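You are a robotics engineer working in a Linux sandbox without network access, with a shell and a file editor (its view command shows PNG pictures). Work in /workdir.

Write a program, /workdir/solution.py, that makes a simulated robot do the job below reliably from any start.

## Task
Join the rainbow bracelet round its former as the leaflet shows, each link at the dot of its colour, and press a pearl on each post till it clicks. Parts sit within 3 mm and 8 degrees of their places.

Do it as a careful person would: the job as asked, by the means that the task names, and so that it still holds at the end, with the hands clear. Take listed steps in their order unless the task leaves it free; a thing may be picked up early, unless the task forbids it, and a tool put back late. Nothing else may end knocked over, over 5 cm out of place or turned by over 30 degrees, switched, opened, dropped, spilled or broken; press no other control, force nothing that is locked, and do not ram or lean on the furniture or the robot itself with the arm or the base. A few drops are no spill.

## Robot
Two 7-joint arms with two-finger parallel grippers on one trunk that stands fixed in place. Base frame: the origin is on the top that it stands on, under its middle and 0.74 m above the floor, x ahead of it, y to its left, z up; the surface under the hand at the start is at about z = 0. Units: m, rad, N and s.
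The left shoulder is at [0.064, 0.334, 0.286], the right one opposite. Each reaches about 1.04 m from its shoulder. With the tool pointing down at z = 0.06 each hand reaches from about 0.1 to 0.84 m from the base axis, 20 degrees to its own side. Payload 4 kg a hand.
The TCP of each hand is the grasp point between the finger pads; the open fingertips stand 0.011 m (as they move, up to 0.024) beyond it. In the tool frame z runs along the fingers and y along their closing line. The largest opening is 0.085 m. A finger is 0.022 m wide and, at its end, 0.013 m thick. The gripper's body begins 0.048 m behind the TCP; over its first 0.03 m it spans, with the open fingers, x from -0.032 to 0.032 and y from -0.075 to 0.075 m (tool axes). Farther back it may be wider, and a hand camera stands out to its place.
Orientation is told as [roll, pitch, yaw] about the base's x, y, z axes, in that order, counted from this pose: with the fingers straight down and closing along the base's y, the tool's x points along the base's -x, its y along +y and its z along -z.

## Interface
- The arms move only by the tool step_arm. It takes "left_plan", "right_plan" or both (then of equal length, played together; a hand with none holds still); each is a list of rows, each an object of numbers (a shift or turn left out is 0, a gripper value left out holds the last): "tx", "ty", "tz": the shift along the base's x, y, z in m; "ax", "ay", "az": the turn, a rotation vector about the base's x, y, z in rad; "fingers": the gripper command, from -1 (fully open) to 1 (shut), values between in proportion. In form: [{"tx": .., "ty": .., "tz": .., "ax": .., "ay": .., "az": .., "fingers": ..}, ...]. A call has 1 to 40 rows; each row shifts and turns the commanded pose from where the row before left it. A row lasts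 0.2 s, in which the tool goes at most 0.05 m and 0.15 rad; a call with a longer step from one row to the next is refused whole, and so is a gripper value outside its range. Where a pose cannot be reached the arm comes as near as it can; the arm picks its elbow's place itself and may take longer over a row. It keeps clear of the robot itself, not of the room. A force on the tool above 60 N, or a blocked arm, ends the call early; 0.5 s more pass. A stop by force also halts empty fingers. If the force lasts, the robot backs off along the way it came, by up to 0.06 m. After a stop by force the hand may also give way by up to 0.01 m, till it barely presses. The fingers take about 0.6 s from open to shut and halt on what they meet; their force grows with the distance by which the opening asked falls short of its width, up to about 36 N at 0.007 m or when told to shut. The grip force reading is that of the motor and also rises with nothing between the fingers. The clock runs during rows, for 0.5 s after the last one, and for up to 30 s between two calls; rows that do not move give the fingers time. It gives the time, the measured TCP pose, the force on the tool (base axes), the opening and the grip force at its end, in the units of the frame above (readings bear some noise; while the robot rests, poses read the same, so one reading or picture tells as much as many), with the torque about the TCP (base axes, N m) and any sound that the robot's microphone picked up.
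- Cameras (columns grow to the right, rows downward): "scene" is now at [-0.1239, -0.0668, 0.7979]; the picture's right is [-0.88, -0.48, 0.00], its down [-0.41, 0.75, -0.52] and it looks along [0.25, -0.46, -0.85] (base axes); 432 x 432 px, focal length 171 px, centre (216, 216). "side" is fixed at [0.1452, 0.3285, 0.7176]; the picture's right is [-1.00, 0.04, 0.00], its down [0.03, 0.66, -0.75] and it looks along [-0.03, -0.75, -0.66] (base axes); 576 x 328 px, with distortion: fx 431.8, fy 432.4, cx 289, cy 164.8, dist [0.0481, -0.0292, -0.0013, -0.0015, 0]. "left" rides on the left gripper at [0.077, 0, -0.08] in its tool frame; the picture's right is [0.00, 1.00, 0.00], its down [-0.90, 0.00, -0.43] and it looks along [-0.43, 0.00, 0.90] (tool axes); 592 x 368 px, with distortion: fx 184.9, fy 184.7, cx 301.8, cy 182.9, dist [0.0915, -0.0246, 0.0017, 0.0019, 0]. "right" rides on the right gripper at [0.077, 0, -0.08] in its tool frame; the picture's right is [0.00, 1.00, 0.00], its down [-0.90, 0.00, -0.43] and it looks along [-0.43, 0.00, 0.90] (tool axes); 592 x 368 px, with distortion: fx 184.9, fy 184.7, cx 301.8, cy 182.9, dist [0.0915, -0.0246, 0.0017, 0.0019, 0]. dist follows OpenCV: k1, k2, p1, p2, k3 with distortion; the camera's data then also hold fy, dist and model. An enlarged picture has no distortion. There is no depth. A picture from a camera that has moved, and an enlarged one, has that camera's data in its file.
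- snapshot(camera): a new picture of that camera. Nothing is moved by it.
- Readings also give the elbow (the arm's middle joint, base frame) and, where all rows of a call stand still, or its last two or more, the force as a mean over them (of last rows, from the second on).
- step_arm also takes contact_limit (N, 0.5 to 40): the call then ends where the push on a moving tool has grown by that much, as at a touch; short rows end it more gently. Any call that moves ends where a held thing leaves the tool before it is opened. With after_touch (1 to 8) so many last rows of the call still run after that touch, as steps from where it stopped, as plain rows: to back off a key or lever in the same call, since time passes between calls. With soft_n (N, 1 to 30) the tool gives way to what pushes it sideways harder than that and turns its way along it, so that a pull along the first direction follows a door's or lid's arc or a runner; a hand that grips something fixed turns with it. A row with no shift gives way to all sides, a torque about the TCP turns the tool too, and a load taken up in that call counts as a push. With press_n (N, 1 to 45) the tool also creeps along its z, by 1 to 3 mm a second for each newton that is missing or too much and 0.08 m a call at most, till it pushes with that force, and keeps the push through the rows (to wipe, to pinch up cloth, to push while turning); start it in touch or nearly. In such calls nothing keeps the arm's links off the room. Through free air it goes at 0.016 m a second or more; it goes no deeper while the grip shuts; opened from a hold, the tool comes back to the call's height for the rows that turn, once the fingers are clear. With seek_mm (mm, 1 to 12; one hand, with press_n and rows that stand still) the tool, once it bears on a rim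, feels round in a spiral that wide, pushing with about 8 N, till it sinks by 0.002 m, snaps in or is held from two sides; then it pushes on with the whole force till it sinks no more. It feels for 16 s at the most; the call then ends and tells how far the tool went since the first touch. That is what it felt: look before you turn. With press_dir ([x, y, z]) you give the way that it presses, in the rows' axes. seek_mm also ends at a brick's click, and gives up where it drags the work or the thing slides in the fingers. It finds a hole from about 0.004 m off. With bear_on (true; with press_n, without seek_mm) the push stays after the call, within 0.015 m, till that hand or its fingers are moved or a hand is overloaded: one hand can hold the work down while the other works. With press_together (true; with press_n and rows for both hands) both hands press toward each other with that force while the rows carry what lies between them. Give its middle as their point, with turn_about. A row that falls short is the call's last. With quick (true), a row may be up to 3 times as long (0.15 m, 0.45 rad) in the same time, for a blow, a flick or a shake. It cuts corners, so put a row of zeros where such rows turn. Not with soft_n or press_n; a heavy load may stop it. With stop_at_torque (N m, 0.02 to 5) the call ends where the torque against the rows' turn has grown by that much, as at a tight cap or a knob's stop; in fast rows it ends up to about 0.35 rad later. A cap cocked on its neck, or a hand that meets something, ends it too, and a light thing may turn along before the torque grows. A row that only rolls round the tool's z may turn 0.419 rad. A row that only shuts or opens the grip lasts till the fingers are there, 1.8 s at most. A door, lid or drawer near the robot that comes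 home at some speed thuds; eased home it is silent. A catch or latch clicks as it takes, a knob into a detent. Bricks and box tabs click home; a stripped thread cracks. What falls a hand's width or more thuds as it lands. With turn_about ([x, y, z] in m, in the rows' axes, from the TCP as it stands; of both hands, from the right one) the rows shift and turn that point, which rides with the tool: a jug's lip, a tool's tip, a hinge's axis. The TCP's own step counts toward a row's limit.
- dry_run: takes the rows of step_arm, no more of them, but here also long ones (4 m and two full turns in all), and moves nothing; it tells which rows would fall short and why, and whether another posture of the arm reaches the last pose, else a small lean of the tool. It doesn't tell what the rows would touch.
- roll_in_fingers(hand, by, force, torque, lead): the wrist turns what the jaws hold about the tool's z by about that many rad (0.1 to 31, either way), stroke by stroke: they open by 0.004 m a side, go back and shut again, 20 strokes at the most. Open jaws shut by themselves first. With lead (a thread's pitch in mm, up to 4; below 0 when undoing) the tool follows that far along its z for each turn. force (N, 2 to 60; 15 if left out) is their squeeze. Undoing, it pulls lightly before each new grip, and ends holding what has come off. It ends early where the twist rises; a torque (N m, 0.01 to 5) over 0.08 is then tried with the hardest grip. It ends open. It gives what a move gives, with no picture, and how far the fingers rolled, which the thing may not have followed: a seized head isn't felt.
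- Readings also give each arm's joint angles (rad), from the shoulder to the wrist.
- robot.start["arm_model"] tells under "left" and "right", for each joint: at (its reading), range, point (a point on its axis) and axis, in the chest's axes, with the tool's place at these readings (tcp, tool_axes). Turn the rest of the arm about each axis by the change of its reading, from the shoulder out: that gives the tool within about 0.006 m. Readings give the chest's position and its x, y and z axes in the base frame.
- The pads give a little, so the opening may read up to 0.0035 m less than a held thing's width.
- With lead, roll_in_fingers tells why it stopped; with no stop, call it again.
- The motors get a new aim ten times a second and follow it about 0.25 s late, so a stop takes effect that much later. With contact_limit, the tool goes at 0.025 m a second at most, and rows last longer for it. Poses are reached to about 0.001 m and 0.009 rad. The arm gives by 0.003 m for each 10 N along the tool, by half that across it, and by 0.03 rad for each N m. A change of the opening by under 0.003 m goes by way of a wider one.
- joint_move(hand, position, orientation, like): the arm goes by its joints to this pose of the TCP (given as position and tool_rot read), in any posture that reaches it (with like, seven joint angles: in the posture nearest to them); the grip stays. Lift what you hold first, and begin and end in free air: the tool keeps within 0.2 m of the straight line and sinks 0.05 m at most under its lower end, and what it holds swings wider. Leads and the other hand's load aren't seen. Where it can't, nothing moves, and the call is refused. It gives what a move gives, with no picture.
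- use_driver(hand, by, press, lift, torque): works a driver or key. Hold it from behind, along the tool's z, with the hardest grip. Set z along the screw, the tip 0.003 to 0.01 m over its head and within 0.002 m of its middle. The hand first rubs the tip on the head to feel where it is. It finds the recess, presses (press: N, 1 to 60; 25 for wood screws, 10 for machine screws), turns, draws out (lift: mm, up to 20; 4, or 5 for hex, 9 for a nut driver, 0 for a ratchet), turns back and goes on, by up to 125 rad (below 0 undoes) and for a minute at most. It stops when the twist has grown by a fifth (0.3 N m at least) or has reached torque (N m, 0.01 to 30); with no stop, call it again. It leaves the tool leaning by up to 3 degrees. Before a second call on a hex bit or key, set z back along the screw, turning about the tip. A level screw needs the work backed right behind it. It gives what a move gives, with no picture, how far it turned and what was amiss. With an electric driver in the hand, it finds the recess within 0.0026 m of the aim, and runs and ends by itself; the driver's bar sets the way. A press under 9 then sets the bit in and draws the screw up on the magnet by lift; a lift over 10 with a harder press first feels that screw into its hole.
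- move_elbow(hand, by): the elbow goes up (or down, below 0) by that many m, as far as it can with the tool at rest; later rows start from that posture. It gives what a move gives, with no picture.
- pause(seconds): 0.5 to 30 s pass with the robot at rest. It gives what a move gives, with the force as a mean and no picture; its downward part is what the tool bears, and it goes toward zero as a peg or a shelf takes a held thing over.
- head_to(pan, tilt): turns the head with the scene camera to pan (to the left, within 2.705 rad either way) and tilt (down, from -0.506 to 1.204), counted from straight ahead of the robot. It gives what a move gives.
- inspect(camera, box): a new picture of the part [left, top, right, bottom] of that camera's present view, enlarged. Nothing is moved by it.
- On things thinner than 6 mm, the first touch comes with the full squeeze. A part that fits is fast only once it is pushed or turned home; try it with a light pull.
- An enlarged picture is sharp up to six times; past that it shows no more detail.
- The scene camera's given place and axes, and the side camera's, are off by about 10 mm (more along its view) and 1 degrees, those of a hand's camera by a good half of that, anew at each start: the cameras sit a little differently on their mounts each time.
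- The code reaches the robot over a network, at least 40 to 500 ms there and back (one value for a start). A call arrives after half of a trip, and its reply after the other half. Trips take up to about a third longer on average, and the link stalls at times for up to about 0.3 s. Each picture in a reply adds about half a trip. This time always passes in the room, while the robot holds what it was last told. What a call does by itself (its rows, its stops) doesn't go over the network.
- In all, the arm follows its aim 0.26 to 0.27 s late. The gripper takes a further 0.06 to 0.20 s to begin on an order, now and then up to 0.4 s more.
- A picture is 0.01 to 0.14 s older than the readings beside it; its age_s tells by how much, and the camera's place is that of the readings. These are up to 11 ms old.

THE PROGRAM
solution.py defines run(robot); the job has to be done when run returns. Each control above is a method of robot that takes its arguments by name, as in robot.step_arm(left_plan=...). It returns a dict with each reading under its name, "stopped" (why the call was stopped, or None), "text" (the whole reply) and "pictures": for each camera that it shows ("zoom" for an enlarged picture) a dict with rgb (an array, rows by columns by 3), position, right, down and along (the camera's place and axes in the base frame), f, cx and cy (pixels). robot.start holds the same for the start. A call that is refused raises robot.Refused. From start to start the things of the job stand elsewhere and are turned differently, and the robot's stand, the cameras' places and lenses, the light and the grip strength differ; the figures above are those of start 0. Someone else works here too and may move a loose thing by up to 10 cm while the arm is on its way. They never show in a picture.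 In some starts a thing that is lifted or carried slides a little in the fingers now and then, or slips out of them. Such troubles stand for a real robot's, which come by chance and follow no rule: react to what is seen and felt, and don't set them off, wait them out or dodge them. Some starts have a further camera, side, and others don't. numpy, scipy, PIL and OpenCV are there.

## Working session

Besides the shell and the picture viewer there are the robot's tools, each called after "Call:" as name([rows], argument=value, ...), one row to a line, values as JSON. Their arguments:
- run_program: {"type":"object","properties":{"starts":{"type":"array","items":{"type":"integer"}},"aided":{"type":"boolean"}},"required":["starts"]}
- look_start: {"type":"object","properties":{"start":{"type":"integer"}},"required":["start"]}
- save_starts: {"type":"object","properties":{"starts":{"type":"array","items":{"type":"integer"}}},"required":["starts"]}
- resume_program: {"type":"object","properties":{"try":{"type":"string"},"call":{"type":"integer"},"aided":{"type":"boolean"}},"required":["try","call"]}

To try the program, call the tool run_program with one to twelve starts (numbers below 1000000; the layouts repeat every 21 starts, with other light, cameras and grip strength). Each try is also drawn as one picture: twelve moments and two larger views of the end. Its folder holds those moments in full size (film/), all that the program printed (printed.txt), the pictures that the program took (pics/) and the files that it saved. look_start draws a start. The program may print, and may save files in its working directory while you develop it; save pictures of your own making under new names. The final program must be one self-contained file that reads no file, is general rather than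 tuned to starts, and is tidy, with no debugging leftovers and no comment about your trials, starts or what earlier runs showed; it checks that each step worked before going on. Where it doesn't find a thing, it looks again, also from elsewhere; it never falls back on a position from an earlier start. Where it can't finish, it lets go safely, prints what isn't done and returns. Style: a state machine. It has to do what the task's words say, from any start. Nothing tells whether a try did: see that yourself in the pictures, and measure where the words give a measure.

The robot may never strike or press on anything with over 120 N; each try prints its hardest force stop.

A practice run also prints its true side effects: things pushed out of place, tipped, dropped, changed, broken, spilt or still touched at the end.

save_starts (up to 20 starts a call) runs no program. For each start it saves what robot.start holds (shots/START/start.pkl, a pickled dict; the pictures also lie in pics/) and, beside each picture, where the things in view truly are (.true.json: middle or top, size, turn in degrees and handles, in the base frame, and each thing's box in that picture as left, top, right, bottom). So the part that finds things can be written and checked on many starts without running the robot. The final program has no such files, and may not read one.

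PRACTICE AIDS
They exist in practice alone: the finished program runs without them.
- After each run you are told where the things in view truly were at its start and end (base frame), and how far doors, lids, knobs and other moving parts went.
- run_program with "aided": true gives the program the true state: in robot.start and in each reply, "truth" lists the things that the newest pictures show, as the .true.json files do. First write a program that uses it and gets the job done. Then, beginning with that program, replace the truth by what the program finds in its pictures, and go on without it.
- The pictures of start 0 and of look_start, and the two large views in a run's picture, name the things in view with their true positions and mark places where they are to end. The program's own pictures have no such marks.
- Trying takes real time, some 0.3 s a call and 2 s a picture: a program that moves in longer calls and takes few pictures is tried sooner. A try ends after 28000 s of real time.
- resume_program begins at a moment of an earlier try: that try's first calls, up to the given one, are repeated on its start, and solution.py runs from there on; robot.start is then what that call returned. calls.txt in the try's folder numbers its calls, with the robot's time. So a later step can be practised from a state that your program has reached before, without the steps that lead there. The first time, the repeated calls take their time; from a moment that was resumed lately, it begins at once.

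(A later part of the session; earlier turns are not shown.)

```bash
cd /workdir; cat dev/brief.sh dev/brief2.sh dev/load.py dev/devtrace.py dev/ex5.py dev/build.py dev/sub.py; cat solution.py
```

```text
#!/bin/bash
# usage: brief.sh NNN  -> one block per start with the unusual log lines
for d in /workdir/runs/$1_start*; do echo "== $(basename $d) $(tail -1 $d/log.txt | cut -c1-16) hands:$(grep -c CHANGE_HANDS $d/log.txt) stage:$(grep -c 'plan .* STAGE' $d/log.txt) setdowns:$(grep -c SET_DOWN $d/log.txt) picks:$(grep -c PICK $d/log.txt) searches:$(grep -c SEARCH $d/log.txt) close:$(grep -c CLOSELY $d/log.txt) | $(tail -1 $d/printed.txt | cut -c1-80)"; grep -E "REFUSED|!!|LET_GO|Traceback|Error|no plan|none|again None|examine|stopped: [a-z]|heard: [^s]" $d/log.txt | cut -c1-${2:-170} | head -${3:-8}; done
#!/bin/bash
# usage: brief2.sh NNN -> per start: the lines about fallen parts
for d in /workdir/runs/$1_start${3:-*}; do echo "== $(basename $d) $(tail -1 $d/log.txt | cut -c1-16) | $(tail -1 $d/printed.txt | cut -c1-80)"; grep -E "REFUSED|!!|LET_GO|REPLAN|Traceback|Error|no plan|none|again None|  examine|STAGE|DRAG|stroke|PRESS_ON|bore|heard: [^s]" $d/log.txt | sed -E 's/ c[0-9]+ +/ /; s/\(([-0-9.]+ [-0-9.]+ [-0-9.]+) \|[^)]*\)/(\1)/; s/ v[0-9]+ +/ /' | cut -c1-150 | head -${2:-30}; done
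from viz import *
import pickle
def load(n,s):
    D=pickle.load(open(f'/workdir/runs/{n}_start{s}/data.pkl','rb')); V=[]
    for d in D['views']:
        T=d['told']; rgb=cv2.imdecode(d['png'],1)
        v=View(dict(rgb=rgb,right=T[:3,0],down=T[:3,1],along=T[:3,2],position=T[:3,3],f=d['focal'][0],fy=d['focal'][1],cx=d['centre'][0]+.5,cy=d['centre'][1]+.5,dist=d['dist']),d['mount'])
        v.tool=d['tool']; v.screens=[hand_cover(v.tool,d['opening'])]; v.d=d; V.append(v)
    return V,D['fits']
"""Development wrapper: runs core.run with logging into log.txt / data.pkl (not part of the final program)."""
import sys,time,pickle,traceback,functools,warnings
warnings.filterwarnings('ignore','Gimbal')
sys.path.insert(0,'/workdir/dev')
import core
from core import *
def show(T): return None if T is None else '('+' '.join(f'{x:.1f}' for x in T[:3,3]*1e3)+' | '+' '.join(f'{x:.1f}' for x in Rotation.from_matrix(T[:3,:3]).as_euler('xyz',degrees=True))+')'
class Cut(BaseException): pass
def run(robot,hook=None,limit=1500):
    LOG=open('log.txt','w'); D=dict(views=[],fits=[],moves=[]); J=[None]; calls=[0]
    def now(): return J[0].hands[0].readings['time'] if J[0] else 0
    def log(*a): print(f'{now():6.1f} c{calls[0]}',*a,file=LOG,flush=True)
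    class R:
        Refused=robot.Refused; start=robot.start
        def __getattr__(s,n):
            def f(**k):
                calls[0]+=1
                if now()>limit: raise Cut
                t0=now(); q0=n=='joint_move' and np.array(J[0].hands[0].readings[k['hand']+'_joint angles'])
                try: r=getattr(robot,n)(**k)
                except robot.Refused as e:
                    log('  REFUSED',n,str(e)[:150])
                    if n=='joint_move':
                        h=[x for x in J[0].hands if x.side==k['hand']][0]; G=h.arm.forward(np.array([k['like']]))[0][0]
                        log('     from',np.round(h.joints,3).tolist(),'to',np.round(k['like'],3).tolist(),'open',h.opening,show(h.pose),show(G))
                        S=[h.aim]+interpolate(h.aim,G,0.03,0.1); rows=[dict(zip(('tx','ty','tz','ax','ay','az'),np.concatenate(difference(a,b)).tolist())) for a,b in zip(S,S[1:])][:40]
                        try: log('     dry',len(rows),robot.dry_run(**{h.side+'_plan':rows})['text'][:700].replace('\n',' / '))
                        except Exception as e2: log('dry failed',e2)
                    raise
                if n=='joint_move':
                    q1=np.array(r[k['hand']+'_joint angles']); D['moves'].append((t0,r['time'],q0,np.array(k['like']),q1))
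                    if np.abs(q1-k['like']).max()>.15: log('    STRAYED',np.round(k['like'],2),np.round(q1-k['like'],2))
                h=[l for l in r['text'].splitlines() if l.startswith('heard')]
                if h or (r.get('stopped') and 'as much as was asked' not in r['stopped']): log('    <',n,'stopped:',str(r.get('stopped'))[:160] if 'as much as' not in str(r.get('stopped')) else '',*h)
                return r
            return f
    D['states']=[]
    def snap(s,n):
        sc=s.scene; t=s.transfer
        D['states'].append(dict(name=n,time=now(),call=calls[0],side=s.hand.side,former=sc.former,leaflet=sc.leaflet,parts=[(p.kind,p.pose,p.seated,p.clicked) for p in sc.parts],bare=sc.bare_table if n in('choose','replan') else None,
            part=s.part and sc.parts.index(s.part),step=s.step and tuple(s.step),joints={h.side:h.joints for h in s.hands},opening={h.side:h.opening for h in s.hands},shunned=list(s.planner.shunned),
            transfer=t and dict(grip=t.part.shape.grips.index(t.hold.grip),tool=t.hold.tool,held=t.hold.held,goal=tuple(t.goal),joints=t.joints)))
    def wrap(cls,name,after):
        f=getattr(cls,name)
        @functools.wraps(f)
        def g(*a,**k):
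            t=time.process_time(); r=f(*a,**k); after(r,time.process_time()-t,*a,**k); return r
        setattr(cls,name,g)
    for n in 'get_ready take_over change_hands choose search approach pick carry align set_down release inspect inspect_closely recover let_go check_all press_on replan examine drag'.split():
        if not hasattr(Job,n): continue
        def mk(n,f):
            @functools.wraps(f)
            def g(s):
                J[0]=s; log(n.upper(),s.hand.side[0],s.step.name if s.step else ''); snap(s,n)
                if hook: hook(s,n,log)
                try: return f(s)
                except Hindered as e: log('  !! Hindered',e); raise
            return g
        setattr(Job,n,mk(n,getattr(Job,n)))
    def looked(v,dt,h,point=None,span=0):
        v.id=len(D['views']); D['views'].append(dict(png=cv2.imencode('.png',v.rgb)[1],told=v.told,focal=v.focal,centre=v.centre,dist=v.distortion,opening=h.opening,tool=v.tool,mount=h.mount,side=h.side,truth=h.readings.get('truth'),call=calls[0],time=now()))
    wrap(Hand,'look',looked)
    def fitted(r,dt,views,kind,start,freedom,spreads=None,others=(),axes=np.eye(3)):
        D['fits'].append(dict(views=[v.id for v in views],kind=kind,start=start,freedom=freedom,pose=r.pose,score=r.score,others=[(o.kind,o.pose) for o in others],by=sys._getframe(2).f_code.co_name))
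    wrap(core,'fit_shape',fitted)
    def lastfits(n0): return ' '.join(f"{f['score']:.2f}" for f in D['fits'][n0:][:8])
    mark=[0]
    wrap(Planner,'stroke',lambda r,dt,*a: log('  stroke',np.round(r*1e3,1)))
    wrap(Planner,'touch',lambda r,dt,*a: log('  touch',r[0].side,show(r[1]),f'{dt:.1f}s'))
    def truth(h,pt):
        T=[t for t in h.readings.get('truth') or [] if norm(np.array(t['centre'])-pt)<.03 and t['name'] in('pearl cap','bracelet link')]
        return [(t['name'][:2],t['centre'],t.get('tilt')) for t in sorted(T,key=lambda t:norm(np.array(t['centre'])-pt))[:1]]
    wrap(Hand,'bear_down',lambda r,dt,h: log('  bore down',r,'F',h._read('ft_force'),'lag',np.round(difference(h.aim,h.pose)[0]*1e3,1)))
    def since():
        s=lastfits(mark[0]); mark[0]=len(D['fits']); return f"v{len(D['views'])-1} [{s}]"
    def rel(T): return show(inverse(J[0].scene.former)@T) if T is not None else None
    wrap(core,'calibrate',lambda r,dt,*a: log('  calibrated',np.round(r[0]*1e3,1),show(r[1]),round(r[2],2)))
    wrap(core,'find_leaflet',lambda r,dt,*a: log('  leaflet',show(r),f'{dt:.1f}s'))
    wrap(Lookout,'identify',lambda r,dt,s,v,kind,p: log('  identify',kind,show(r[0].pose),r[1],since(),truth(J[0].hand,p)))
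    wrap(Lookout,'examine',lambda r,dt,s,h,part,pt: log('  examine',part.kind,np.round(pt*1e3),show(part.pose),'tilt',part.pose is not None and round(tilt(part.pose)/DEG),'best',max([round(f['score'],2) for f in D['fits'][mark[0]:]],default=0),since()[:4],truth(h,pt),f'{dt:.1f}s'))
    wrap(Lookout,'find_again',lambda r,dt,s,h,part: log('  again',show(r),'was',show(part.pose),since()))
    def infing(r,dt,s,h,part,held):
        if r is None: return log('  in fingers: none',since())
        d=apply(r,part.shape.middle)-apply(held,part.shape.middle)
        log('  in fingers moved',np.round(d*1e3,1),np.round(difference(held,r)[1]/DEG,1),f'open {h.opening*1e3:.1f}',since())
    wrap(Lookout,'find_in_fingers',infing)
    def measured(r,dt,s,views,parts,fr):
        o=[]
        for p in parts:
            seat=min((st.seat for st in J[0].steps() if st.kind==p.kind),key=lambda S:norm(S[:3,3]-p.pose[:3,3])); a,b=mismatch(p,seat); o.append(f"{p.kind[:2]}{'?' if p in r else ''} {a*1e3:.1f}/{b*1e3:.1f}")
        n0=mark[0]; mark[0]=len(D['fits']); log('  ring',' '.join(o),[v.id for v in views],' '.join(f"{f['score']:.2f}" for f in D['fits'][n0:]),f'{dt:.1f}s')
    wrap(Lookout,'measure_seated',measured)
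    def chosen(t,dt,*a):
        if t is None: return log('  no plan',f'{dt:.1f}s')
        pick=t.hold.tool
        log(f"  plan {t.hand.side} {'seat' if t.goal.is_seat else 'STAGE '+show(t.goal.pose)} w{t.hold.grip.width*1e3:.0f} tilt {tilt(t.goal.pose)/DEG:.0f} lean {np.degrees(np.arctan2(-pick[2,0],-pick[2,2])):.0f} drop {t.goal.drop*1e3:.0f} cost {t.cost:.2f} {dt:.1f}s")
    wrap(Planner,'choose',chosen)
    wrap(Job,'redirect',lambda r,dt,s,goals,spare=0: r and len(goals)==1 or log('  redirect',len(goals),r,*(['seat' if s.transfer.goal.is_seat else 'STAGE',f'tilt {tilt(s.transfer.goal.pose)/DEG:.0f} drop {s.transfer.goal.drop*1e3:.1f} cost {s.transfer.cost:.1f}'] if r else [])))
    def felt(r,dt,h,goals,force,length=0):
        d=difference(goals[-1],h.pose); log(f'  feel {force} reached {r} off',np.round(d[0]*1e3,1),np.round(d[1]/DEG,1),'F',h._read('ft_force'),f'open {h.opening*1e3:.1f}')
    wrap(Hand,'feel',felt)
    wrap(Hand,'grip',lambda r,dt,h: log(f'  gripped {h.opening*1e3:.1f}'))
    try: core.run(R())
    except Cut: print('CUT at limit')
    except Exception: log(traceback.format_exc()); print(traceback.format_exc()[-600:])
    finally:
        log('END'); pickle.dump(D,open('data.pkl','wb'))
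"""practice experiment: the fingers open in mid-carry for some parts, once each"""
import sys,os; sys.path.insert(0,'/workdir/dev')
import core, devtrace
from core import *
def run(robot,links=0.4,pearls=0.4,limit=2500):
    rng=np.random.default_rng(int(os.getcwd().split('start')[-1])+int(os.getcwd().split('/')[-1][:3])*1000); done=set(); carry=Job.carry
    def dropping(s):
        h,(_,part,hold,goal,joints,_)=s.hand,s.transfer
        if id(part) in done or not goal.is_seat: return carry(s)
        done.add(id(part))
        if rng.random()>(pearls if part.kind=='pearl' else links): return carry(s)
        P=s.planner; over=P.roomy(h,P.hover(h,shift(z=goal.drop)@goal.pose@inverse(hold.held),s.load),h.opening,s.load); way=P.route(h,h.arm.follow(over[None],joints[None])[0][0],s.load)
        way=[h.joints]+way; k=rng.integers(1,len(way)); u=rng.uniform(.05,1)
        P.travel(h,way[1:k]+[way[k-1]+u*(way[k]-way[k-1])],s.load); w=h.grip_width
        d=polar(rng.uniform(0,.012),rng.uniform(0,6.3)); print('dropping',part.kind,np.round(apply(h.pose@hold.held,part.shape.middle)*1e3))
        h._step([dict(tx=d[0],ty=d[1],fingers=1-2*(w+.012)/FULL_OPENING),dict(tx=d[0],ty=d[1]),dict(tx=d[0],ty=d[1]),{},{},{'fingers':1.0},{},{}]); h.aim=h.pose
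        raise Hindered('forced drop')
    dropping.__name__='carry'; Job.carry=dropping
    devtrace.run(robot,limit=limit)
import glob,sys
src=''.join(open(f).read() for f in sorted(glob.glob('/workdir/dev/src/*.py')))
open('/workdir/dev/core.py','w').write(src)
if 'final' in sys.argv: open('/workdir/solution.py','w').write(src)
def sub(p,a,b,n=1):
    p='/workdir/dev/src/'+p if not p.endswith('devtrace.py') else '/workdir/dev/'+p
    s=open(p).read(); assert s.count(a)>=1,(p,a); open(p,'w').write(s.replace(a,b) if n==0 else s.replace(a,b,n))
def between(f,a,b,new):
    p='/workdir/dev/src/'+f; s=open(p).read(); i=s.index(a); j=s.index(b,i) if b else len(s); open(p,'w').write(s[:i]+new+s[j:])
import sys; sys.path.insert(0,'/workdir/dev')
import devtrace
def run(robot): devtrace.run(robot,limit=1300)
```

```bash
cd /workdir; cat dev/src/10_base.py dev/src/25_arm.py
```

```text
"""Builds the rainbow bracelet on its former and caps each post with a pearl.

The job is a state machine (class Job). One hand does the work, the other is parked. The hand's
camera is calibrated on the former's dots. Every part is located by fitting its shape to the
edges in enlarged pictures: before the pick, again in the fingers, and once more where it was put.
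"""
import contextlib
import functools
import itertools
from collections import Counter, namedtuple

import cv2
import numpy as np
from scipy.optimize import least_squares
from scipy.spatial.transform import Rotation

MM = 0.001
DEG = np.pi / 180
UP = np.array([0.0, 0.0, 1.0])

# The kit. Seen from above, the colours run clockwise round the former.
RING_COLOURS = ("red", "orange", "yellow", "green", "blue", "purple")
POST_COLOURS = ("red", "yellow", "blue")
LEAFLET_ORDER = ("blue", "yellow", "orange", "green", "purple")
RING_RADIUS = 36 * MM
CHORD_RADIUS = RING_RADIUS * np.cos(30 * DEG)
DOT_RING, DOT_RADIUS = 52 * MM, 5.5 * MM
DISC_RADIUS, DISC_HEIGHT = 66 * MM, 12.3 * MM
BOSS_RADIUS, BOSS_HEIGHT = 27.5 * MM, 6 * MM
PIN_HEIGHT = 3 * MM
LINK_HALF_WIDTH, LINK_HEIGHT, TAB_HEIGHT, BODY_ANGLE = 5.95 * MM, 20.7 * MM, 10.5 * MM, 18 * DEG
POST_RADIUS, POST_TIP_RADIUS, POST_HEIGHT, HOLE_RADIUS = 2.5 * MM, 1.5 * MM, 29 * MM, 3 * MM
PEARL_RADIUS, PEARL_HEIGHT, PEARL_HOLE_RADIUS = 6.66 * MM, 11.3 * MM, 2.7 * MM
PEARL_SEAT_HEIGHT, CLICK_TRAVEL = 21.3 * MM, 1.5 * MM
BRACELET_TOP = DISC_HEIGHT + PEARL_SEAT_HEIGHT + PEARL_HEIGHT
FELT_HEIGHT = 5 * MM
LEAFLET_WIDTH, LEAFLET_HEIGHT, LEAFLET_DEPTH, LEAFLET_LEAN = 0.42, 0.265, 0.195, 27 * DEG

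# Colour: first hue, last hue (degrees), least saturation.
HUES = {"red": (340, 9, 0.42), "orange": (10, 25, 0.56), "yellow": (39, 62, 0.40), "green": (95, 165, 0.27),
        "blue": (216, 242, 0.36), "purple": (248, 300, 0.26), "wood": (20, 40, 0.32)}


# ---------------------------------------------------------------- poses (4 x 4 matrices)

def rotation(vector):
    return Rotation.from_rotvec(vector).as_matrix()


def pose(position=(0, 0, 0), axes=np.eye(3)):
    matrix = np.eye(4)
    matrix[:3, :3], matrix[:3, 3] = axes, position
    return matrix


def shift(x=0.0, y=0.0, z=0.0):
    return pose((x, y, z))


def turn(x=0.0, y=0.0, z=0.0):
    return pose(axes=rotation([x, y, z]))


def inverse(matrix):
    return pose(-matrix[:3, :3].T @ matrix[:3, 3], matrix[:3, :3].T)


def apply(matrix, points):
    return np.asarray(points) @ matrix[:3, :3].T + matrix[:3, 3]


def carried(matrices, points):
    """The points under each of many poses."""
    return points @ matrices[:, :3, :3].transpose(0, 2, 1) + matrices[:, None, :3, 3]


def difference(start, end):
    """The shift and the rotation vector that lead from one pose to another, in base axes; also for many pairs."""
    axes = end[..., :3, :3] @ np.swapaxes(start[..., :3, :3], -1, -2)
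    skew = axes[..., [2, 0, 1], [1, 2, 0]] - axes[..., [1, 2, 0], [2, 0, 1]]
    angle = np.arctan2(norm(skew), np.einsum("...ii", axes) - 1)
    return end[..., :3, 3] - start[..., :3, 3], unit(skew) * angle[..., None]


def interpolate(start, end, length, angle):
    """Poses after start up to end, at most that length and angle apart."""
    move, spin = difference(start, end)
    count = int(max(1, np.ceil(norm(move) / length), np.ceil(norm(spin) / angle)))
    return [pose(start[:3, 3] + move * k / count, rotation(spin * k / count) @ start[:3, :3])
            for k in range(1, count + 1)]


def norm(vectors):
    return np.sqrt(np.einsum("...i,...i", vectors, vectors))


def unit(vectors):
    return vectors / (norm(vectors)[..., None] + 1e-12)


def polar(radius, angle, z=0.0):
    radius, angle, z = np.broadcast_arrays(radius, angle, z)
    return np.stack([radius * np.cos(angle), radius * np.sin(angle), z], -1)


def bearing(vector):
    return np.arctan2(vector[1], vector[0])


def wrap(angle):
    return (angle + np.pi) % (2 * np.pi) - np.pi


def tilt(matrix):
    return np.arccos(np.clip(matrix[2, 2], -1, 1))


def outside(a, b):
    """Signed distance to what two shapes have in common, whose faces meet at right angles."""
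    return np.sqrt(np.maximum(a, 0) ** 2 + np.maximum(b, 0) ** 2) + np.minimum(np.maximum(a, b), 0)


def prism_distance(flat, z, bottom, top):
    """Signed distance to an upright prism, given the signed distance to its ground plan."""
    return outside(flat, np.maximum(bottom - z, z - top))


def cylinder_distance(points, centre, radius, bottom, top):
    return prism_distance(norm(points[..., :2] - centre[:2]) - radius, points[..., 2], bottom, top)


def box_distance(points, centre, half_sizes):
    x, y, z = np.moveaxis(np.abs(points - centre) - half_sizes, -1, 0)
    return outside(outside(x, y), z)


def capsule_distance(points, start, end, radius):
    along = np.clip((points - start) @ (end - start) / ((end - start) @ (end - start)), 0, 1)
    return norm(points - start - along[..., None] * (end - start)) - radius


# ---------------------------------------------------------------- shapes of the parts

# A way to hold a part: the closing line, the point held, the width there, how far the fingers' lowest corner
# stays over the foot of the upright part (None: only for a part that has fallen over), how much less good it
# is than the best grip, and by how many mm the fingers may be set aside and higher. Nips hold it with the very
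# corner of the pads, where room is scarce: mm up from the point, in from the pad's side, and in from its tip.
Grip = namedtuple("Grip", "axis point width low cost variants nips", defaults=[()])
SHIFTED = ((0, 0), (0, 2), (3.5, 0), (-3.5, 0))


class LinkShape:
    """An arc of the ring. Origin: at its foot, midway between its posts or holes; x points outward."""

    middle = np.array([2.4 * MM, 0, LINK_HEIGHT / 2])
    arc_centre = np.array([-CHORD_RADIUS, 0, 0])
    joints = np.array([[0, -RING_RADIUS / 2, 0], [0, RING_RADIUS / 2, 0]])

    def __init__(self, has_posts):
        self.has_posts = has_posts
        self.tab = (0.0, TAB_HEIGHT) if has_posts else (TAB_HEIGHT, LINK_HEIGHT)
        self.radii = (RING_RADIUS - LINK_HALF_WIDTH, RING_RADIUS + LINK_HALF_WIDTH)
        self.resting_rolls = np.array([0, -90, 102, 145] if has_posts else [0, -90, 73, 180]) * DEG
        self.fixed_curves = self._fixed_curves()
        self.pieces = self._convex_pieces()
        self.corners = np.concatenate(self.pieces)
        self.radius = norm(self.corners - self.middle).max()
        length = RING_RADIUS + 2 * LINK_HALF_WIDTH
        across = Grip([1, 0, 0], [3.6 * MM, 0, LINK_HEIGHT], 14.4 * MM, 8.5 * MM, 0.5 * has_posts, SHIFTED)
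        by_posts = Grip([0, 1, 0], [0, 0, 21 * MM], RING_RADIUS + 2 * POST_RADIUS, 13 * MM, 0.0, SHIFTED,
                        [(up, inset, inset) for up in (2, 4) for inset in (2.5, 3.2, 4, 5.5)])
        by_low_ends = Grip([0, 1, 0], [0, 0, 7 * MM], length, None, 0.0, SHIFTED)
        by_high_ends = Grip([0, 1, 0], [0, 0, 17 * MM], length, 10.5 * MM, 0.0, SHIFTED)
        by_faces = Grip([0, 0, 1], [RING_RADIUS - CHORD_RADIUS, 0, LINK_HEIGHT / 2], LINK_HEIGHT, None, 0.0, SHIFTED)
        self.grips = [across, by_faces] + ([by_posts, by_low_ends] if has_posts else [by_high_ends])

    def _on_arc(self, radius, angle, z):
        return self.arc_centre + polar(radius, angle, z)

    def _fixed_curves(self):
        curves = [self._on_arc(radius, np.linspace(-BODY_ANGLE, BODY_ANGLE, 15), z)
                  for radius in self.radii for z in (0, LINK_HEIGHT)]
        step_end = LINK_HEIGHT if self.has_posts else 0.0
        for side, joint in zip((-1, 1), self.joints):
            for z in self.tab:
                curves += [self._on_arc(radius, side * np.linspace(BODY_ANGLE, 30 * DEG, 7), z) for radius in self.radii]
                curves.append(joint + polar(LINK_HALF_WIDTH, side * np.linspace(30, 210, 17) * DEG, z))
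            curves += [self._on_arc(np.linspace(*self.radii, 9), side * BODY_ANGLE, z) for z in (step_end, TAB_HEIGHT)]
            curves += [self._on_arc(radius, side * BODY_ANGLE, np.linspace(step_end, TAB_HEIGHT, 9)) for radius in self.radii]
            if not self.has_posts:
                curves += [joint + polar(HOLE_RADIUS, np.linspace(0, 2 * np.pi, 21), z) for z in self.tab]
        return curves

    def _convex_pieces(self):
        def sector(first, last, heights):
            return np.array([self._on_arc(r, a, z) for r in self.radii for a in (first, last) for z in heights])

        cuts = np.linspace(-BODY_ANGLE, BODY_ANGLE, 4)
        pieces = [sector(a, b, (0, LINK_HEIGHT)) for a, b in zip(cuts, cuts[1:])]
        for side, joint in zip((-1, 1), self.joints):
            end = [joint + polar(LINK_HALF_WIDTH, side * np.linspace(30, 210, 7) * DEG, z) for z in self.tab]
            pieces.append(np.concatenate([sector(side * BODY_ANGLE, side * 30 * DEG, self.tab)] + end))
            if self.has_posts:
                pieces.append(np.concatenate([joint + polar(POST_RADIUS, np.arange(8) * 45 * DEG, z)
                                              for z in (TAB_HEIGHT, POST_HEIGHT)]))
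        return pieces

    @property
    def coloured_pieces(self):
        return [piece for piece in self.pieces if piece[:, 2].max() <= LINK_HEIGHT]

    def distance(self, points):
        x, y, z = points[..., 0], np.abs(points[..., 1]), points[..., 2]
        radius, angle = np.hypot(x + CHORD_RADIUS, y), np.arctan2(y, x + CHORD_RADIUS)
        band, from_joint = np.abs(radius - RING_RADIUS) - LINK_HALF_WIDTH, np.hypot(x, y - RING_RADIUS / 2)
        tabs = prism_distance(np.where(angle < 30 * DEG, band, from_joint - LINK_HALF_WIDTH), z, *self.tab)
        body = prism_distance(np.maximum(band, (angle - BODY_ANGLE) * radius), z, 0, LINK_HEIGHT)
        if self.has_posts:
            return np.minimum(np.minimum(tabs, body), prism_distance(from_joint - POST_RADIUS, z, 0, POST_HEIGHT - MM))
        return np.maximum(np.minimum(tabs, body), HOLE_RADIUS - from_joint)

    def contour(self, eye):
        """The edges seen from eye: points, tangents, and which of them border on the link's colour."""
        def grazes(centre, radius):
            slant = np.arccos(min(radius / norm((eye - centre)[:2]), 1))
            return wrap(bearing(eye - centre) + np.array([-slant, slant]))

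        curves, steel = list(self.fixed_curves), []
        curves += [self._on_arc(self.radii[1], angle, np.linspace(0, LINK_HEIGHT, 17) if abs(angle) < BODY_ANGLE else np.linspace(*self.tab, 9))
                   for angle in grazes(self.arc_centre, self.radii[1]) if abs(angle) < 30 * DEG]
        for joint in self.joints:
            curves += [joint + polar(LINK_HALF_WIDTH, angle, np.linspace(*self.tab, 9))
                       for angle in grazes(joint, LINK_HALF_WIDTH) if abs(wrap(angle * np.sign(joint[1]) - 120 * DEG)) < 90 * DEG]
            if self.has_posts:
                steel += [joint + polar(POST_RADIUS, angle, np.linspace(TAB_HEIGHT, POST_HEIGHT - MM, 13))
                          for angle in grazes(joint, POST_RADIUS)]
                steel.append(joint + polar(POST_TIP_RADIUS, np.linspace(0, 2 * np.pi, 11), POST_HEIGHT))
        points = np.concatenate([(c[1:] + c[:-1]) / 2 for c in curves + steel])
        tangents = unit(np.concatenate([c[1:] - c[:-1] for c in curves + steel]))
        coloured = np.arange(len(points)) < sum(len(c) - 1 for c in curves)
        sight = points[:, None] + unit(eye - points)[:, None] * (np.geomspace(0.6, 50, 24) * MM)[:, None]
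        seen = self.distance(sight).min(1) > -0.15 * MM
        return points[seen], tangents[seen], coloured[seen]


class PearlShape:
    """A rounded barrel with its hole below. Origin: the middle of its foot."""

    middle = np.array([0, 0, PEARL_HEIGHT / 2])
    profile = np.array([[4.68, 0], [5.6, 0.7], [6.2, 1.6], [6.56, 3], [6.66, 5], [6.61, 7], [6.4, 8.2], [5.95, 9.2],
                        [5.2, 10.1], [4.27, 10.7], [2.54, 11.15], [0, 11.3]]) * MM
    radius = 8 * MM
    grips = [Grip([0, 1, 0], [0, 0, 6 * MM], 2 * PEARL_RADIUS, 1.8 * MM, 0.0, ((0, 0), (0, 1.2), (2, 0), (-2, 0)),
                  [(-0.4, 3, 1.5), (-0.4, 2.6, 1.4)])]

    def __init__(self):
        self.corners = np.concatenate([polar(r, np.arange(12) * 30 * DEG, z) for r, z in self.profile])

    def distance(self, points):
        rounding = 2.5 * MM
        return cylinder_distance(points, np.zeros(2), PEARL_RADIUS - rounding, rounding, PEARL_HEIGHT - rounding) - rounding

    def farthest(self, directions):
        """The point that stands out most in each direction."""
        support = np.stack([norm(directions[:, :2]), directions[:, 2]], 1) @ self.profile.T
        radius, z = self.profile[support.argmax(1)].T
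        return polar(radius, np.arctan2(directions[:, 1], directions[:, 0]), z)

    def contour(self, eye):
        sight = unit(eye - self.middle)
        across = unit(np.cross(sight, UP + [1e-3, 0, 0]))
        angles = np.arange(60)[:, None] * 6 * DEG
        normals = np.cos(angles) * across + np.sin(angles) * np.cross(sight, across)
        points, tangents = self.farthest(normals), np.cross(normals, sight)
        if sight[2] < -0.3:
            points = np.vstack([points, polar(PEARL_HOLE_RADIUS, angles[::4, 0])])
            tangents = np.vstack([tangents, polar(1.0, angles[::4, 0] + 90 * DEG)])
        return points, tangents, np.zeros(len(points), bool)


POST_LINK, HOLE_LINK, PEARL = LinkShape(True), LinkShape(False), PearlShape()


def shape_of(kind):
    return PEARL if kind == "pearl" else POST_LINK if kind in POST_COLOURS else HOLE_LINK


def dot_places(former):
    return apply(former, polar(DOT_RING, -60 * DEG * np.arange(6)))


def seat_of(former, colour):
    return former @ turn(z=-60 * DEG * RING_COLOURS.index(colour)) @ shift(x=CHORD_RADIUS)


def pearl_seats(former):
    return [former @ pose(polar(RING_RADIUS, (30 - 60 * post) * DEG, PEARL_SEAT_HEIGHT)) for post in range(6)]


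def resting(shape, place, floor):
    """The pose, moved up or down so that the part stands on a floor of that height."""
    return shift(z=floor - apply(place, shape.corners)[:, 2].min()) @ place


# ---------------------------------------------------------------- the arm's kinematics

PARKED = (-2.2, 0.5, 0, 1.5, 0, 1.1)  # Swung back and outward; the last joint may stand as it likes.


class Arm:
    """Forward and inverse kinematics of one arm, for many postures at once."""

    def __init__(self, model, chest):
        self.known = np.array(model["at"])
        self.low, self.high = np.array(model["range"]).T
        frames = [chest @ pose(point, Rotation.align_vectors([axis], [UP])[0].as_matrix())
                  for point, axis in zip(model["point"], model["axis"])]
        frames.append(chest @ pose(model["tcp"], Rotation.from_matrix(np.array(model["tool_axes"]).T).as_matrix()))
        self.first, self.links = frames[0], [inverse(a) @ b for a, b in zip(frames, frames[1:])]
        x, y = frames[0][:2, 3]
        self.foot, self.shoulder = np.array([x + 4.2 * MM, y + np.copysign(3 * MM, y), 0]), np.array([x, y, frames[1][2, 3]])
        self.fan = np.array([[azimuth, 0.5, 0, 1.5, 0, 1.1, 0] for azimuth in np.linspace(-3, 3, 25)])
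        self.fan_tips = self.forward(self.fan)[0][:, :3, 3]
        self.parked_elbow = self.forward(np.array([[*PARKED, 0]]))[1][0, 3]

    def forward(self, joints):
        """The tool's poses, and a point and the axis of each joint."""
        columns, points, hinges = np.repeat(self.first.T[..., None], len(joints), 2), [], []
        for angles, link in zip((joints - self.known).T, self.links):
            x, y, z, origin = columns
            points.append(origin[:3])
            hinges.append(z[:3])
            cos, sin = np.cos(angles), np.sin(angles)
            columns = np.tensordot(link.T, [cos * x + sin * y, cos * y - sin * x, z, origin], 1)
        return columns.T, np.moveaxis(points, 2, 0), np.moveaxis(hinges, 2, 0)

    def slack(self, joints):
        """How far each joint is from its stops; the elbow's stop when stretched is counted as farther."""
        return np.minimum(joints - self.low + [0, 0, 0, 0.1, 0, 0, 0], self.high - joints)

    def follow(self, tools, joints, rounds=25, free=0):
        """Postures near the given ones that reach the poses, elbow high and off the stops; and which do."""
        joints = np.array(joints, float)
        for step in range(rounds):
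            reached, points, hinges = self.forward(joints)
            error = np.hstack(difference(reached, tools)) * [1, 1, 1, 0.3, 0.3, 0.3]
            slope = np.concatenate([np.cross(hinges, reached[:, None, :3, 3] - points), 0.3 * hinges], 2)
            crowded = np.maximum(0.45 - self.slack(joints), 0) * np.sign(self.low + self.high - 2 * joints)
            wish = (0.8 * crowded * (step >= free) - 0.12 * joints * [0, 0, 1, 0, 0, 0, 0]) * (step < rounds - 4)
            wanted = error - np.einsum("nij,ni->nj", slope, wish)
            gram = slope.transpose(0, 2, 1) @ slope + 1e-4 * np.eye(6)
            change = wish + (slope @ np.linalg.solve(gram, wanted[..., None]))[..., 0]
            joints += change * np.minimum(1, 0.6 / (np.abs(change).max(1, keepdims=True) + 1e-9))
            if step < free:
                joints[:, 6] = wrap(joints[:, 6])
                joints[:, :6] = np.clip(joints[:, :6], self.low[:6] + 0.05, self.high[:6] - 0.05)
            else:
                joints = np.clip(joints, self.low + 0.05, self.high - 0.05)
        return joints, norm(error) < 0.5 * MM

    def solve(self, tools):
        """The most natural posture for each pose, and its cost: high behind the robot, infinite out of reach."""
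        wrists = tools[:, :3, 3] - 0.31 * tools[:, :3, 2]
        seeds = self.fan[norm(wrists[:, None, :2] - self.fan_tips[:, :2]).argmin(1)]
        seeds = np.concatenate([seeds + [0, 0, 0, 0, roll, 0, 0] for roll in (0, 1.4, -1.4)])
        joints, reached = self.follow(np.tile(tools, (3, 1, 1)), seeds, rounds=45, free=15)
        cost = (3 * np.maximum(0.45 - self.slack(joints), 0).sum(1) + 0.4 * np.abs(joints[:, 2]) + 0.1 * np.abs(joints[:, 4])
                + np.maximum(0.4 - np.abs(joints[:, 5]), 0))
        cost = np.where(reached & (np.abs(joints[:, 2]) < 1.5), cost, np.inf).reshape(3, -1)
        cost += 25 * np.maximum(self.foot[0] - 0.05 - wrists[:, 0], 0)
        return joints.reshape(3, -1, 7)[cost.argmin(0), np.arange(len(tools))], cost.min(0)
```

```bash
cd /workdir; cat dev/src/30_hand.py dev/src/40_scene.py
```

```text
# ---------------------------------------------------------------- the hand

FULL_OPENING = 85.3 * MM
PAD_HALF_WIDTH, FINGER_THICKNESS = 11 * MM, 13 * MM
KEEP_OFF, LOAD_MARGIN = 8 * MM, 4.5 * MM
TOUCH_FORCE, FIRM_PUSH, HARD_PUSH = 4.0, 14.0, 25.0
LIKE_POSTURE = 0.25  # By so much a joint may differ from what was planned.
NO_LOAD = np.zeros((0, 3))
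TOOL_DOWN = np.diag([-1.0, 1.0, -1.0])
CAMERA_AXES = np.array([[0, 1, 0], [-0.9025, 0, -0.4307], [-0.4307, 0, 0.9025]]).T


class Hindered(Exception):
    """A step could not be made as it was planned."""


def tip_reach(opening):
    """How far the fingertips stand beyond the TCP; their linkage swings them forward as they shut."""
    return 11 * MM + np.sqrt((57.5 * MM) ** 2 - (37 * MM - (FULL_OPENING - opening) / 2) ** 2) - 44 * MM


def tool_axes(yaw, lean=0.0):
    """The tool pointing down, then leant about its closing line; above 0 it leans to its camera's side."""
    return rotation([0, 0, yaw]) @ TOOL_DOWN @ rotation([0, -lean, 0])


def mirrored(half):
    balls = np.vstack([half, np.array(half) * [1, -1, 1, 1]])
    balls = np.unique(balls + 0.0, axis=0)
    return balls[:, :3], balls[:, 3]


@functools.lru_cache(maxsize=64)
def hand_surface(opening):
    """The front of the hand in the tool frame, as centres and radii; the fingers are points on their surface."""
    reach = tip_reach(opening)
    fingers = [(x * PAD_HALF_WIDTH / 3, opening / 2 + y * FINGER_THICKNESS / 3, reach - back * MM, 0)
               for x in range(-3, 4) for y in range(4) for back in (0, 4, 8, 13, 19, 27, 36)
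               if back == 0 or abs(x) == 3 or y in (0, 3)]
    return mirrored(fingers + [(0, opening / 2 + 0.017, reach - 0.046, 0.015), (0, opening / 4 + 0.032, -0.06, 0.024),
                               (0, 0, -0.088, 0.043), (0, 0, -0.115, 0.043), (0.08, 0, -0.09, 0.022), (0.055, 0.028, -0.145, 0.025)])


@functools.lru_cache(maxsize=64)
def hand_balls(opening):
    """The hand and wrist as the robot keeps them off its own body, which is KEEP_OFF larger than they are."""
    y, z = opening / 2 / MM, tip_reach(opening) / MM
    half = [(x, y + 6.3, z - 6, 17.2) for x in (-5.8, 5.8)] + [(x, y + 22, -52, 16) for x in (-10, 10)]
    half += [(0, y + 12, z - 24, 20), (0, y + 31, z - 42, 16.5), (0, 0, -87, 62), (77, 0, -102, 34), (51, 28, -144, 34)]
    half += [(0, 0, back, radius) for back, radius in zip(np.linspace(-126, -310, 7), (67, 62, 58, 58, 58, 58, 66))]
    return mirrored(np.array(half) * MM)


def laden_balls(opening, load):
    """The hand's balls together with those round the load's points (tool frame)."""
    centres, radii = hand_balls(round(opening, 4))
    return np.vstack([centres, load]), np.r_[radii, np.full(len(load), LOAD_MARGIN)]


def hand_cover(tool, opening):
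    """A test of which points the fingers and their linkage hide from an eye."""
    reach = tip_reach(opening)
    boxes = np.array([[[-PAD_HALF_WIDTH, opening / 2 + 0.3 * MM, reach - 0.06], [PAD_HALF_WIDTH, opening / 2 + FINGER_THICKNESS, reach]],
                      [[-0.02, opening / 2, -0.09], [0.02, opening / 2 + 0.035, reach - 0.038]],
                      [[-0.035, 0, -0.14], [0.035, 0.06, -0.048]]])

    def hidden(points, eye):
        points, eye = apply(inverse(tool), points), apply(inverse(tool), eye)
        covered = np.zeros(len(points), bool)
        for (low, high), mirror in itertools.product(boxes, ([1, 1, 1], [1, -1, 1])):
            ray = (eye - points) * mirror + 1e-12
            a, b = (low - points * mirror) / ray, (high - points * mirror) / ray
            covered |= np.maximum(np.minimum(a, b).max(1), 0) < np.minimum(np.maximum(a, b).min(1), 1)
        return covered

    return hidden


def row_between(start, end):
    return dict(zip(("tx", "ty", "tz", "ax", "ay", "az"), np.concatenate(difference(start, end)).tolist()))


class Hand:
    """One arm with its gripper and camera. Both hands share the dict of the latest readings."""

    def __init__(self, robot, side, readings):
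        self.robot, self.side, self.readings = robot, side, readings
        self.arm = Arm(robot.start["arm_model"][side], pose(readings["chest position"], np.array(readings["chest axes"]).T))
        self.lens = robot.start["pictures"][side]
        self.mount, self.calibrated = np.zeros(6), False
        self.bias = np.zeros(3)
        self.camera_places = [apply(inverse(self.pose), self.lens["position"])]
        self.aim = self.pose
        self.grip_width = None
        self.clicked = self.settled = False

    def _read(self, name):
        return np.array(self.readings[f"{self.side}_{name}"], float)

    @property
    def pose(self):
        axes = Rotation.from_euler("xyz", self._read("tool_rot")).as_matrix() @ TOOL_DOWN
        return pose(self._read("position") + self.bias, axes)

    @property
    def joints(self):
        return self._read("joint angles")

    @property
    def opening(self):
        return float(self._read("opening"))

    @property
    def camera_on_tool(self):
        return pose(np.mean(self.camera_places, 0), CAMERA_AXES)

    def _note(self, reply, settled=False):
        self.readings.update(reply)
        self.settled = settled
        self.clicked |= any(line.startswith("heard") and "snap" in line for line in reply["text"].splitlines())
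        return reply["stopped"]

    def _step(self, rows, **options):
        return self._note(self.robot.step_arm(**{f"{self.side}_plan": rows}, **options))

    def _arrive(self, goal, stopped):
        """Keep track of the commanded pose, from which rows start, and make sure of the grip."""
        miss, spin = difference(goal, self.pose)
        arrived = not stopped and norm(miss) < 4 * MM and norm(spin) < 0.04
        self.aim = pose(goal[:3, 3] + 0.4 * miss, rotation(0.4 * spin) @ goal[:3, :3]) if arrived else self.pose
        if self.grip_width is not None and abs(self.opening - self.grip_width) > 3 * MM:
            raise Hindered("the part has slipped from its grip")
        return arrived

    def _play(self, goals, length, **options):
        steps = [self.aim]
        for goal in goals:
            steps += interpolate(steps[-1], goal, length, 0.1)
        rows, stopped = [row_between(a, b) for a, b in zip(steps, steps[1:])] + [{}], None
        while rows and not stopped:
            stopped, rows = self._step(rows[:40], **options), rows[40:]
        return self._arrive(goals[-1], stopped), stopped

    def move(self, goals, length=15 * MM):
        """Go straight from pose to pose."""
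        arrived, stopped = self._play(goals, length)
        if not arrived and not stopped:
            arrived, stopped = self._play(goals[-1:], length)
        if not arrived:
            raise Hindered(stopped or "the arm fell short")

    def rise(self, height):
        self.move([shift(z=height) @ self.aim])

    def feel(self, goals, force, length=4 * MM):
        """Go through poses till something pushes back that hard; tell whether the last was reached."""
        return self._play(goals, length, contact_limit=force)[0]

    def push_home(self):
        """Push the held pearl down till it clicks, harder if need be."""
        for force in (FIRM_PUSH, HARD_PUSH):
            if not self.clicked:
                self.feel([shift(z=-force * MM) @ self.aim], force, 2 * MM)

    def bear_down(self):
        """Push down step by step on the pearl that is touched, harder if need be; tell whether it has clicked.

        Under the load the arm also yields to the side; each step makes up for that.
        """
        self.rest()
        start, idle = self.pose[:3, 3], self._read("ft_force")[2]
        for _ in range(16):
            before, self.aim = self.aim, shift(*0.8 * (start - self.pose[:3, 3])[:2], -1.8 * MM) @ self.aim
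            if self._step([row_between(before, self.aim), {}, {}, {}]):
                self.aim = self.pose
                break
            push, sunk = self._read("ft_force")[2] - idle, start[2] - self.pose[2, 3]
            if push > (FIRM_PUSH if self.clicked else HARD_PUSH) or sunk > 5 * MM:
                break
        return self.clicked

    def swing(self, joints):
        """Go to a posture by the joints; tell whether the arm has ended in it. A way that is refused is halved."""
        goal = self.arm.forward(joints[None])[0][0]
        angles = Rotation.from_matrix(goal[:3, :3] @ TOOL_DOWN).as_euler("xyz")
        try:
            stopped = self._note(self.robot.joint_move(hand=self.side, position=(goal[:3, 3] - self.bias).tolist(),
                                                       orientation=angles.tolist(), like=joints.tolist()))
        except self.robot.Refused:
            if np.abs(joints - self.joints).max() > 2 * LIKE_POSTURE:
                return self.swing((joints + self.joints) / 2) and self.swing(joints)
            self.move([goal], 15 * MM)
        else:
            if not self._arrive(goal, stopped):
                raise Hindered(stopped or "the arm fell short")
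        return np.abs(joints - self.joints).max() < LIKE_POSTURE

    def rest(self, seconds=0.5):
        self._note(self.robot.pause(seconds=seconds), settled=True)

    def open(self, opening):
        self.grip_width = None
        self._step([{"fingers": float(np.clip(1 - 2 * opening / FULL_OPENING, -1, 1))}, {}, {}])

    def grip(self):
        self.open(0.0)
        self.grip_width, self.clicked = self.opening, False

    def look(self, point=None, span=0.0):
        """A picture; with a point, enlarged so that about span metres round it fit in its height."""
        if not self.settled:
            self.rest()
        if point is None:
            reply = self.robot.snapshot(camera=self.side)
        else:
            camera = self.pose @ self.camera_on_tool
            plain = View(dict(self.lens, **dict(zip(("right", "down", "along", "position"), camera[:3].T))), self.mount)
            reply = self.robot.inspect(camera=self.side, box=plain.box_round(point, span))
        self._note(reply, settled=True)
        view = View(reply["pictures"][self.side if point is None else "zoom"], self.mount)
        if not self.calibrated:
            self.camera_places.append(apply(inverse(self.pose), view.told[:3, 3] + self.bias))
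        view.tool = view.told @ inverse(self.camera_on_tool)
        view.screens.append(hand_cover(view.tool, self.opening))
        # The pictures tell where things are, so the hand's pose is counted from its camera's.
        offset = view.tool[:3, 3] - self.pose[:3, 3]
        self.bias, self.aim = self.bias + offset, shift(*offset) @ self.aim
        return view


# ---------------------------------------------------------------- what stands on the table

class Part:
    """A link or a pearl. Its pose is None while its place isn't known."""

    def __init__(self, kind, place=None):
        self.kind, self.shape, self.pose = kind, shape_of(kind), place
        self.seated = self.clicked = self.examined = False
        self.stopovers = 0

    @property
    def middle(self):
        return apply(self.pose, self.shape.middle)

    def hides(self, points, eye):
        """Which points lie behind this part, as seen from the eye."""
        rays, covered = unit(eye - points), np.zeros(len(points), bool)
        along = ((self.middle - points) * rays).sum(1)
        near = norm(points + rays * along[:, None] - self.middle) < self.shape.radius
        steps = np.maximum(along[near, None] + np.linspace(-1, 1, 25) * self.shape.radius, 0.6 * MM)
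        sight = apply(inverse(self.pose), points[near, None] + rays[near, None] * steps[..., None])
        covered[near] = self.shape.distance(sight).min(1) < -0.1 * MM
        return covered


class Scene:
    """All that is known to be in the way, as signed distances."""

    def __init__(self, hands):
        self.hands, self.former, self.leaflet = hands, None, None
        self.links = {colour: Part(colour) for colour in RING_COLOURS}
        self.pearls = [Part("pearl") for _ in RING_COLOURS]
        self.parts = [*self.links.values(), *self.pearls]
        self.bare_table = np.zeros((0, 3))

    @property
    def known_parts(self):
        return [part for part in self.parts if part.pose is not None]

    @property
    def centre(self):
        return self.former[:3, 3]

    @property
    def table(self):
        """The table's height, as the working hand's camera tells it."""
        return self.former[2, 3] - DISC_HEIGHT

    def missing(self, kind):
        return [part for part in self.parts if part.kind == kind and part.pose is None]

    def forget_loose_parts(self):
        for part in self.parts:
            if not part.seated:
                part.pose = None

    def seat(self, part):
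        """Where a part of the bracelet ought to sit."""
        if part.shape is PEARL:
            return min(pearl_seats(self.former), key=lambda seat: norm(seat[:3, 3] - part.middle))
        return seat_of(self.former, part.kind)

    def post_near(self, point):
        """The tip of the seated post that is nearest to a point."""
        tips = np.vstack([apply(link.pose, POST_LINK.joints + POST_HEIGHT * UP)
                          for link in self.links.values() if link.seated and link.shape is POST_LINK])
        return tips[norm((tips - point)[:, :2]).argmin()]

    def on_posts(self, kind, seat):
        """The seat of a part that goes over posts, moved to where these posts stand."""
        if kind in POST_COLOURS:
            return seat
        holes = apply(seat, np.zeros((1, 3)) if kind == "pearl" else HOLE_LINK.joints)
        tips = np.array([self.post_near(hole) for hole in holes])
        yaw = 0.0 if kind == "pearl" else bearing(tips[1] - tips[0]) - bearing(holes[1] - holes[0])
        return pose((*tips.mean(0)[:2], seat[2, 3]), rotation(yaw * UP) @ seat[:3, :3])

    def free_spots(self, part):
        """A few places on the bare table, well apart, where a part can be put down and picked up again."""
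        spots = self.bare_table[self.tall_distance(self.bare_table + 0.03 * UP) > 0.05]
        for other in self.known_parts:
            if other is not part:
                spots = spots[norm(spots - other.middle) > 0.07]
        roomy = np.minimum(self.tall_distance(spots + 0.15 * UP), 0.12)
        chosen = []
        for spot in spots[np.argsort(0.2 * norm(spots - self.centre) + 0.2 * norm(spots - part.middle) - roomy)]:
            if all(norm(spot - other) > 0.06 for other in chosen):
                chosen.append(spot)
        return chosen[:7]

    def robot_distance(self, points, mover=None):
        """To the mast, to both arms' feet and shoulders, and to the arm that is parked while the mover works."""
        gaps = [cylinder_distance(points, np.zeros(2), 0.057, 0, 0.045),
                box_distance(points, np.array([0, 0, 0.068]), np.array([0.083, 0.035, 0.038])),
                capsule_distance(points, np.array([0.035, 0, 0.09]), np.array([-0.16, 0, 0.72]), 0.025),
                norm(points - [-0.16, 0, 0.78]) - 0.12]
        for hand in self.hands:
            gaps += [capsule_distance(points, hand.arm.foot + 0.05 * UP, hand.arm.shoulder * UP + hand.arm.foot, 0.046),
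                     cylinder_distance(points, hand.arm.shoulder, 0.044, 0, 0.05), norm(points - hand.arm.shoulder) - 0.06,
                     box_distance(points, hand.arm.foot + [-0.04, 0, 0.06], np.array([0.03, 0.04, 0.06]))]
            if hand is not mover:
                gaps.append(capsule_distance(points, hand.arm.shoulder, hand.arm.parked_elbow, 0.056))
        return np.min(gaps, axis=0)

    def leaflet_distance(self, points):
        """To the leaflet on its stand; as long as it hasn't been found, it may be anywhere."""
        if self.leaflet is None:
            return points[..., 2] - LEAFLET_HEIGHT
        local, sizes = apply(inverse(self.leaflet), points), np.array([LEAFLET_DEPTH, LEAFLET_WIDTH, LEAFLET_HEIGHT])
        before_face = local[..., 2] * np.sin(LEAFLET_LEAN) - local[..., 0] * np.cos(LEAFLET_LEAN)
        return np.maximum(before_face, box_distance(local, sizes * [0.5, 0, 0.5], sizes / 2))

    def tall_distance(self, points, mover=None):
        return np.minimum(self.robot_distance(points, mover), self.leaflet_distance(points) - 8 * MM)

    def low_distance(self, points, reach, without=None):
        """To the table, the former and the parts that are within reach of the points."""
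        gaps = np.minimum(points[..., 2], cylinder_distance(points, self.centre, DISC_RADIUS, 0, self.former[2, 3]))
        gaps = np.minimum(gaps, cylinder_distance(points, self.centre, BOSS_RADIUS, 0, self.former[2, 3] + BOSS_HEIGHT))
        for part in self.known_parts:
            near = norm(points - part.middle) < part.shape.radius + np.minimum(gaps, reach)
            if part is not without and near.any():
                gaps[near] = np.minimum(gaps[near], part.shape.distance(apply(inverse(part.pose), points[near])))
        return gaps

    def headroom(self, points):
        """To the layer in which loose parts may stand, and to the bracelet."""
        gaps = points[..., 2] - POST_HEIGHT - FELT_HEIGHT
        if self.former is None:
            return gaps
        return np.minimum(gaps, cylinder_distance(points, self.centre, DISC_RADIUS, 0, BRACELET_TOP))

    def arm_gaps(self, hand, joints):
        """How far the upper arm and the forearm are from everything, in each posture."""
        _, points, _ = hand.arm.forward(joints)
        shoulder, elbow, wrist = points[:, [1]], points[:, [3]], points[:, [5]]
        balls = np.hstack([shoulder + (elbow - shoulder) * np.linspace(0.45, 1, 6)[:, None],
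                           elbow + (wrist - elbow) * np.linspace(0.15, 1, 6)[:, None]])
        return np.minimum(self.tall_distance(balls, hand), self.headroom(balls)).min(1) - 0.06

    def low_gaps(self, tools, opening, without):
        """How far the hand is from the low things, in each pose."""
        centres, radii = hand_surface(round(opening, 4))
        return (self.low_distance(carried(tools, centres), radii + 10 * MM, without) - radii).min(1)

    def tall_gaps(self, hand, tools, opening, load=NO_LOAD):
        """How far the hand and its load are from the tall things, in each pose."""
        centres, radii = laden_balls(opening, load)
        return (self.tall_distance(carried(tools, centres), hand) - radii).min(1)

    def travel_gaps(self, hand, joints, load=NO_LOAD):
        """How far the arm, its hand and the load are from everything, in each posture."""
        centres, radii = laden_balls(hand.opening, load)
        points = carried(hand.arm.forward(joints)[0], centres)
        gaps = np.minimum(self.tall_distance(points, hand) - radii, self.headroom(points) - np.maximum(radii - KEEP_OFF, 0))
        return np.minimum(gaps.min(1), self.arm_gaps(hand, joints))

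    def in_sight(self, eyes, points, mover=None):
        """Whether neither the robot nor the leaflet stands between eyes and points."""
        eyes, points = np.broadcast_arrays(eyes, points)
        lines = points[..., None, :] + (eyes - points)[..., None, :] * np.linspace(0.02, 0.8, 30)[:, None]
        gaps = self.robot_distance(lines, mover)
        if self.leaflet is not None:
            gaps = np.minimum(gaps, self.leaflet_distance(lines))
        return gaps.min(-1) > 0
```

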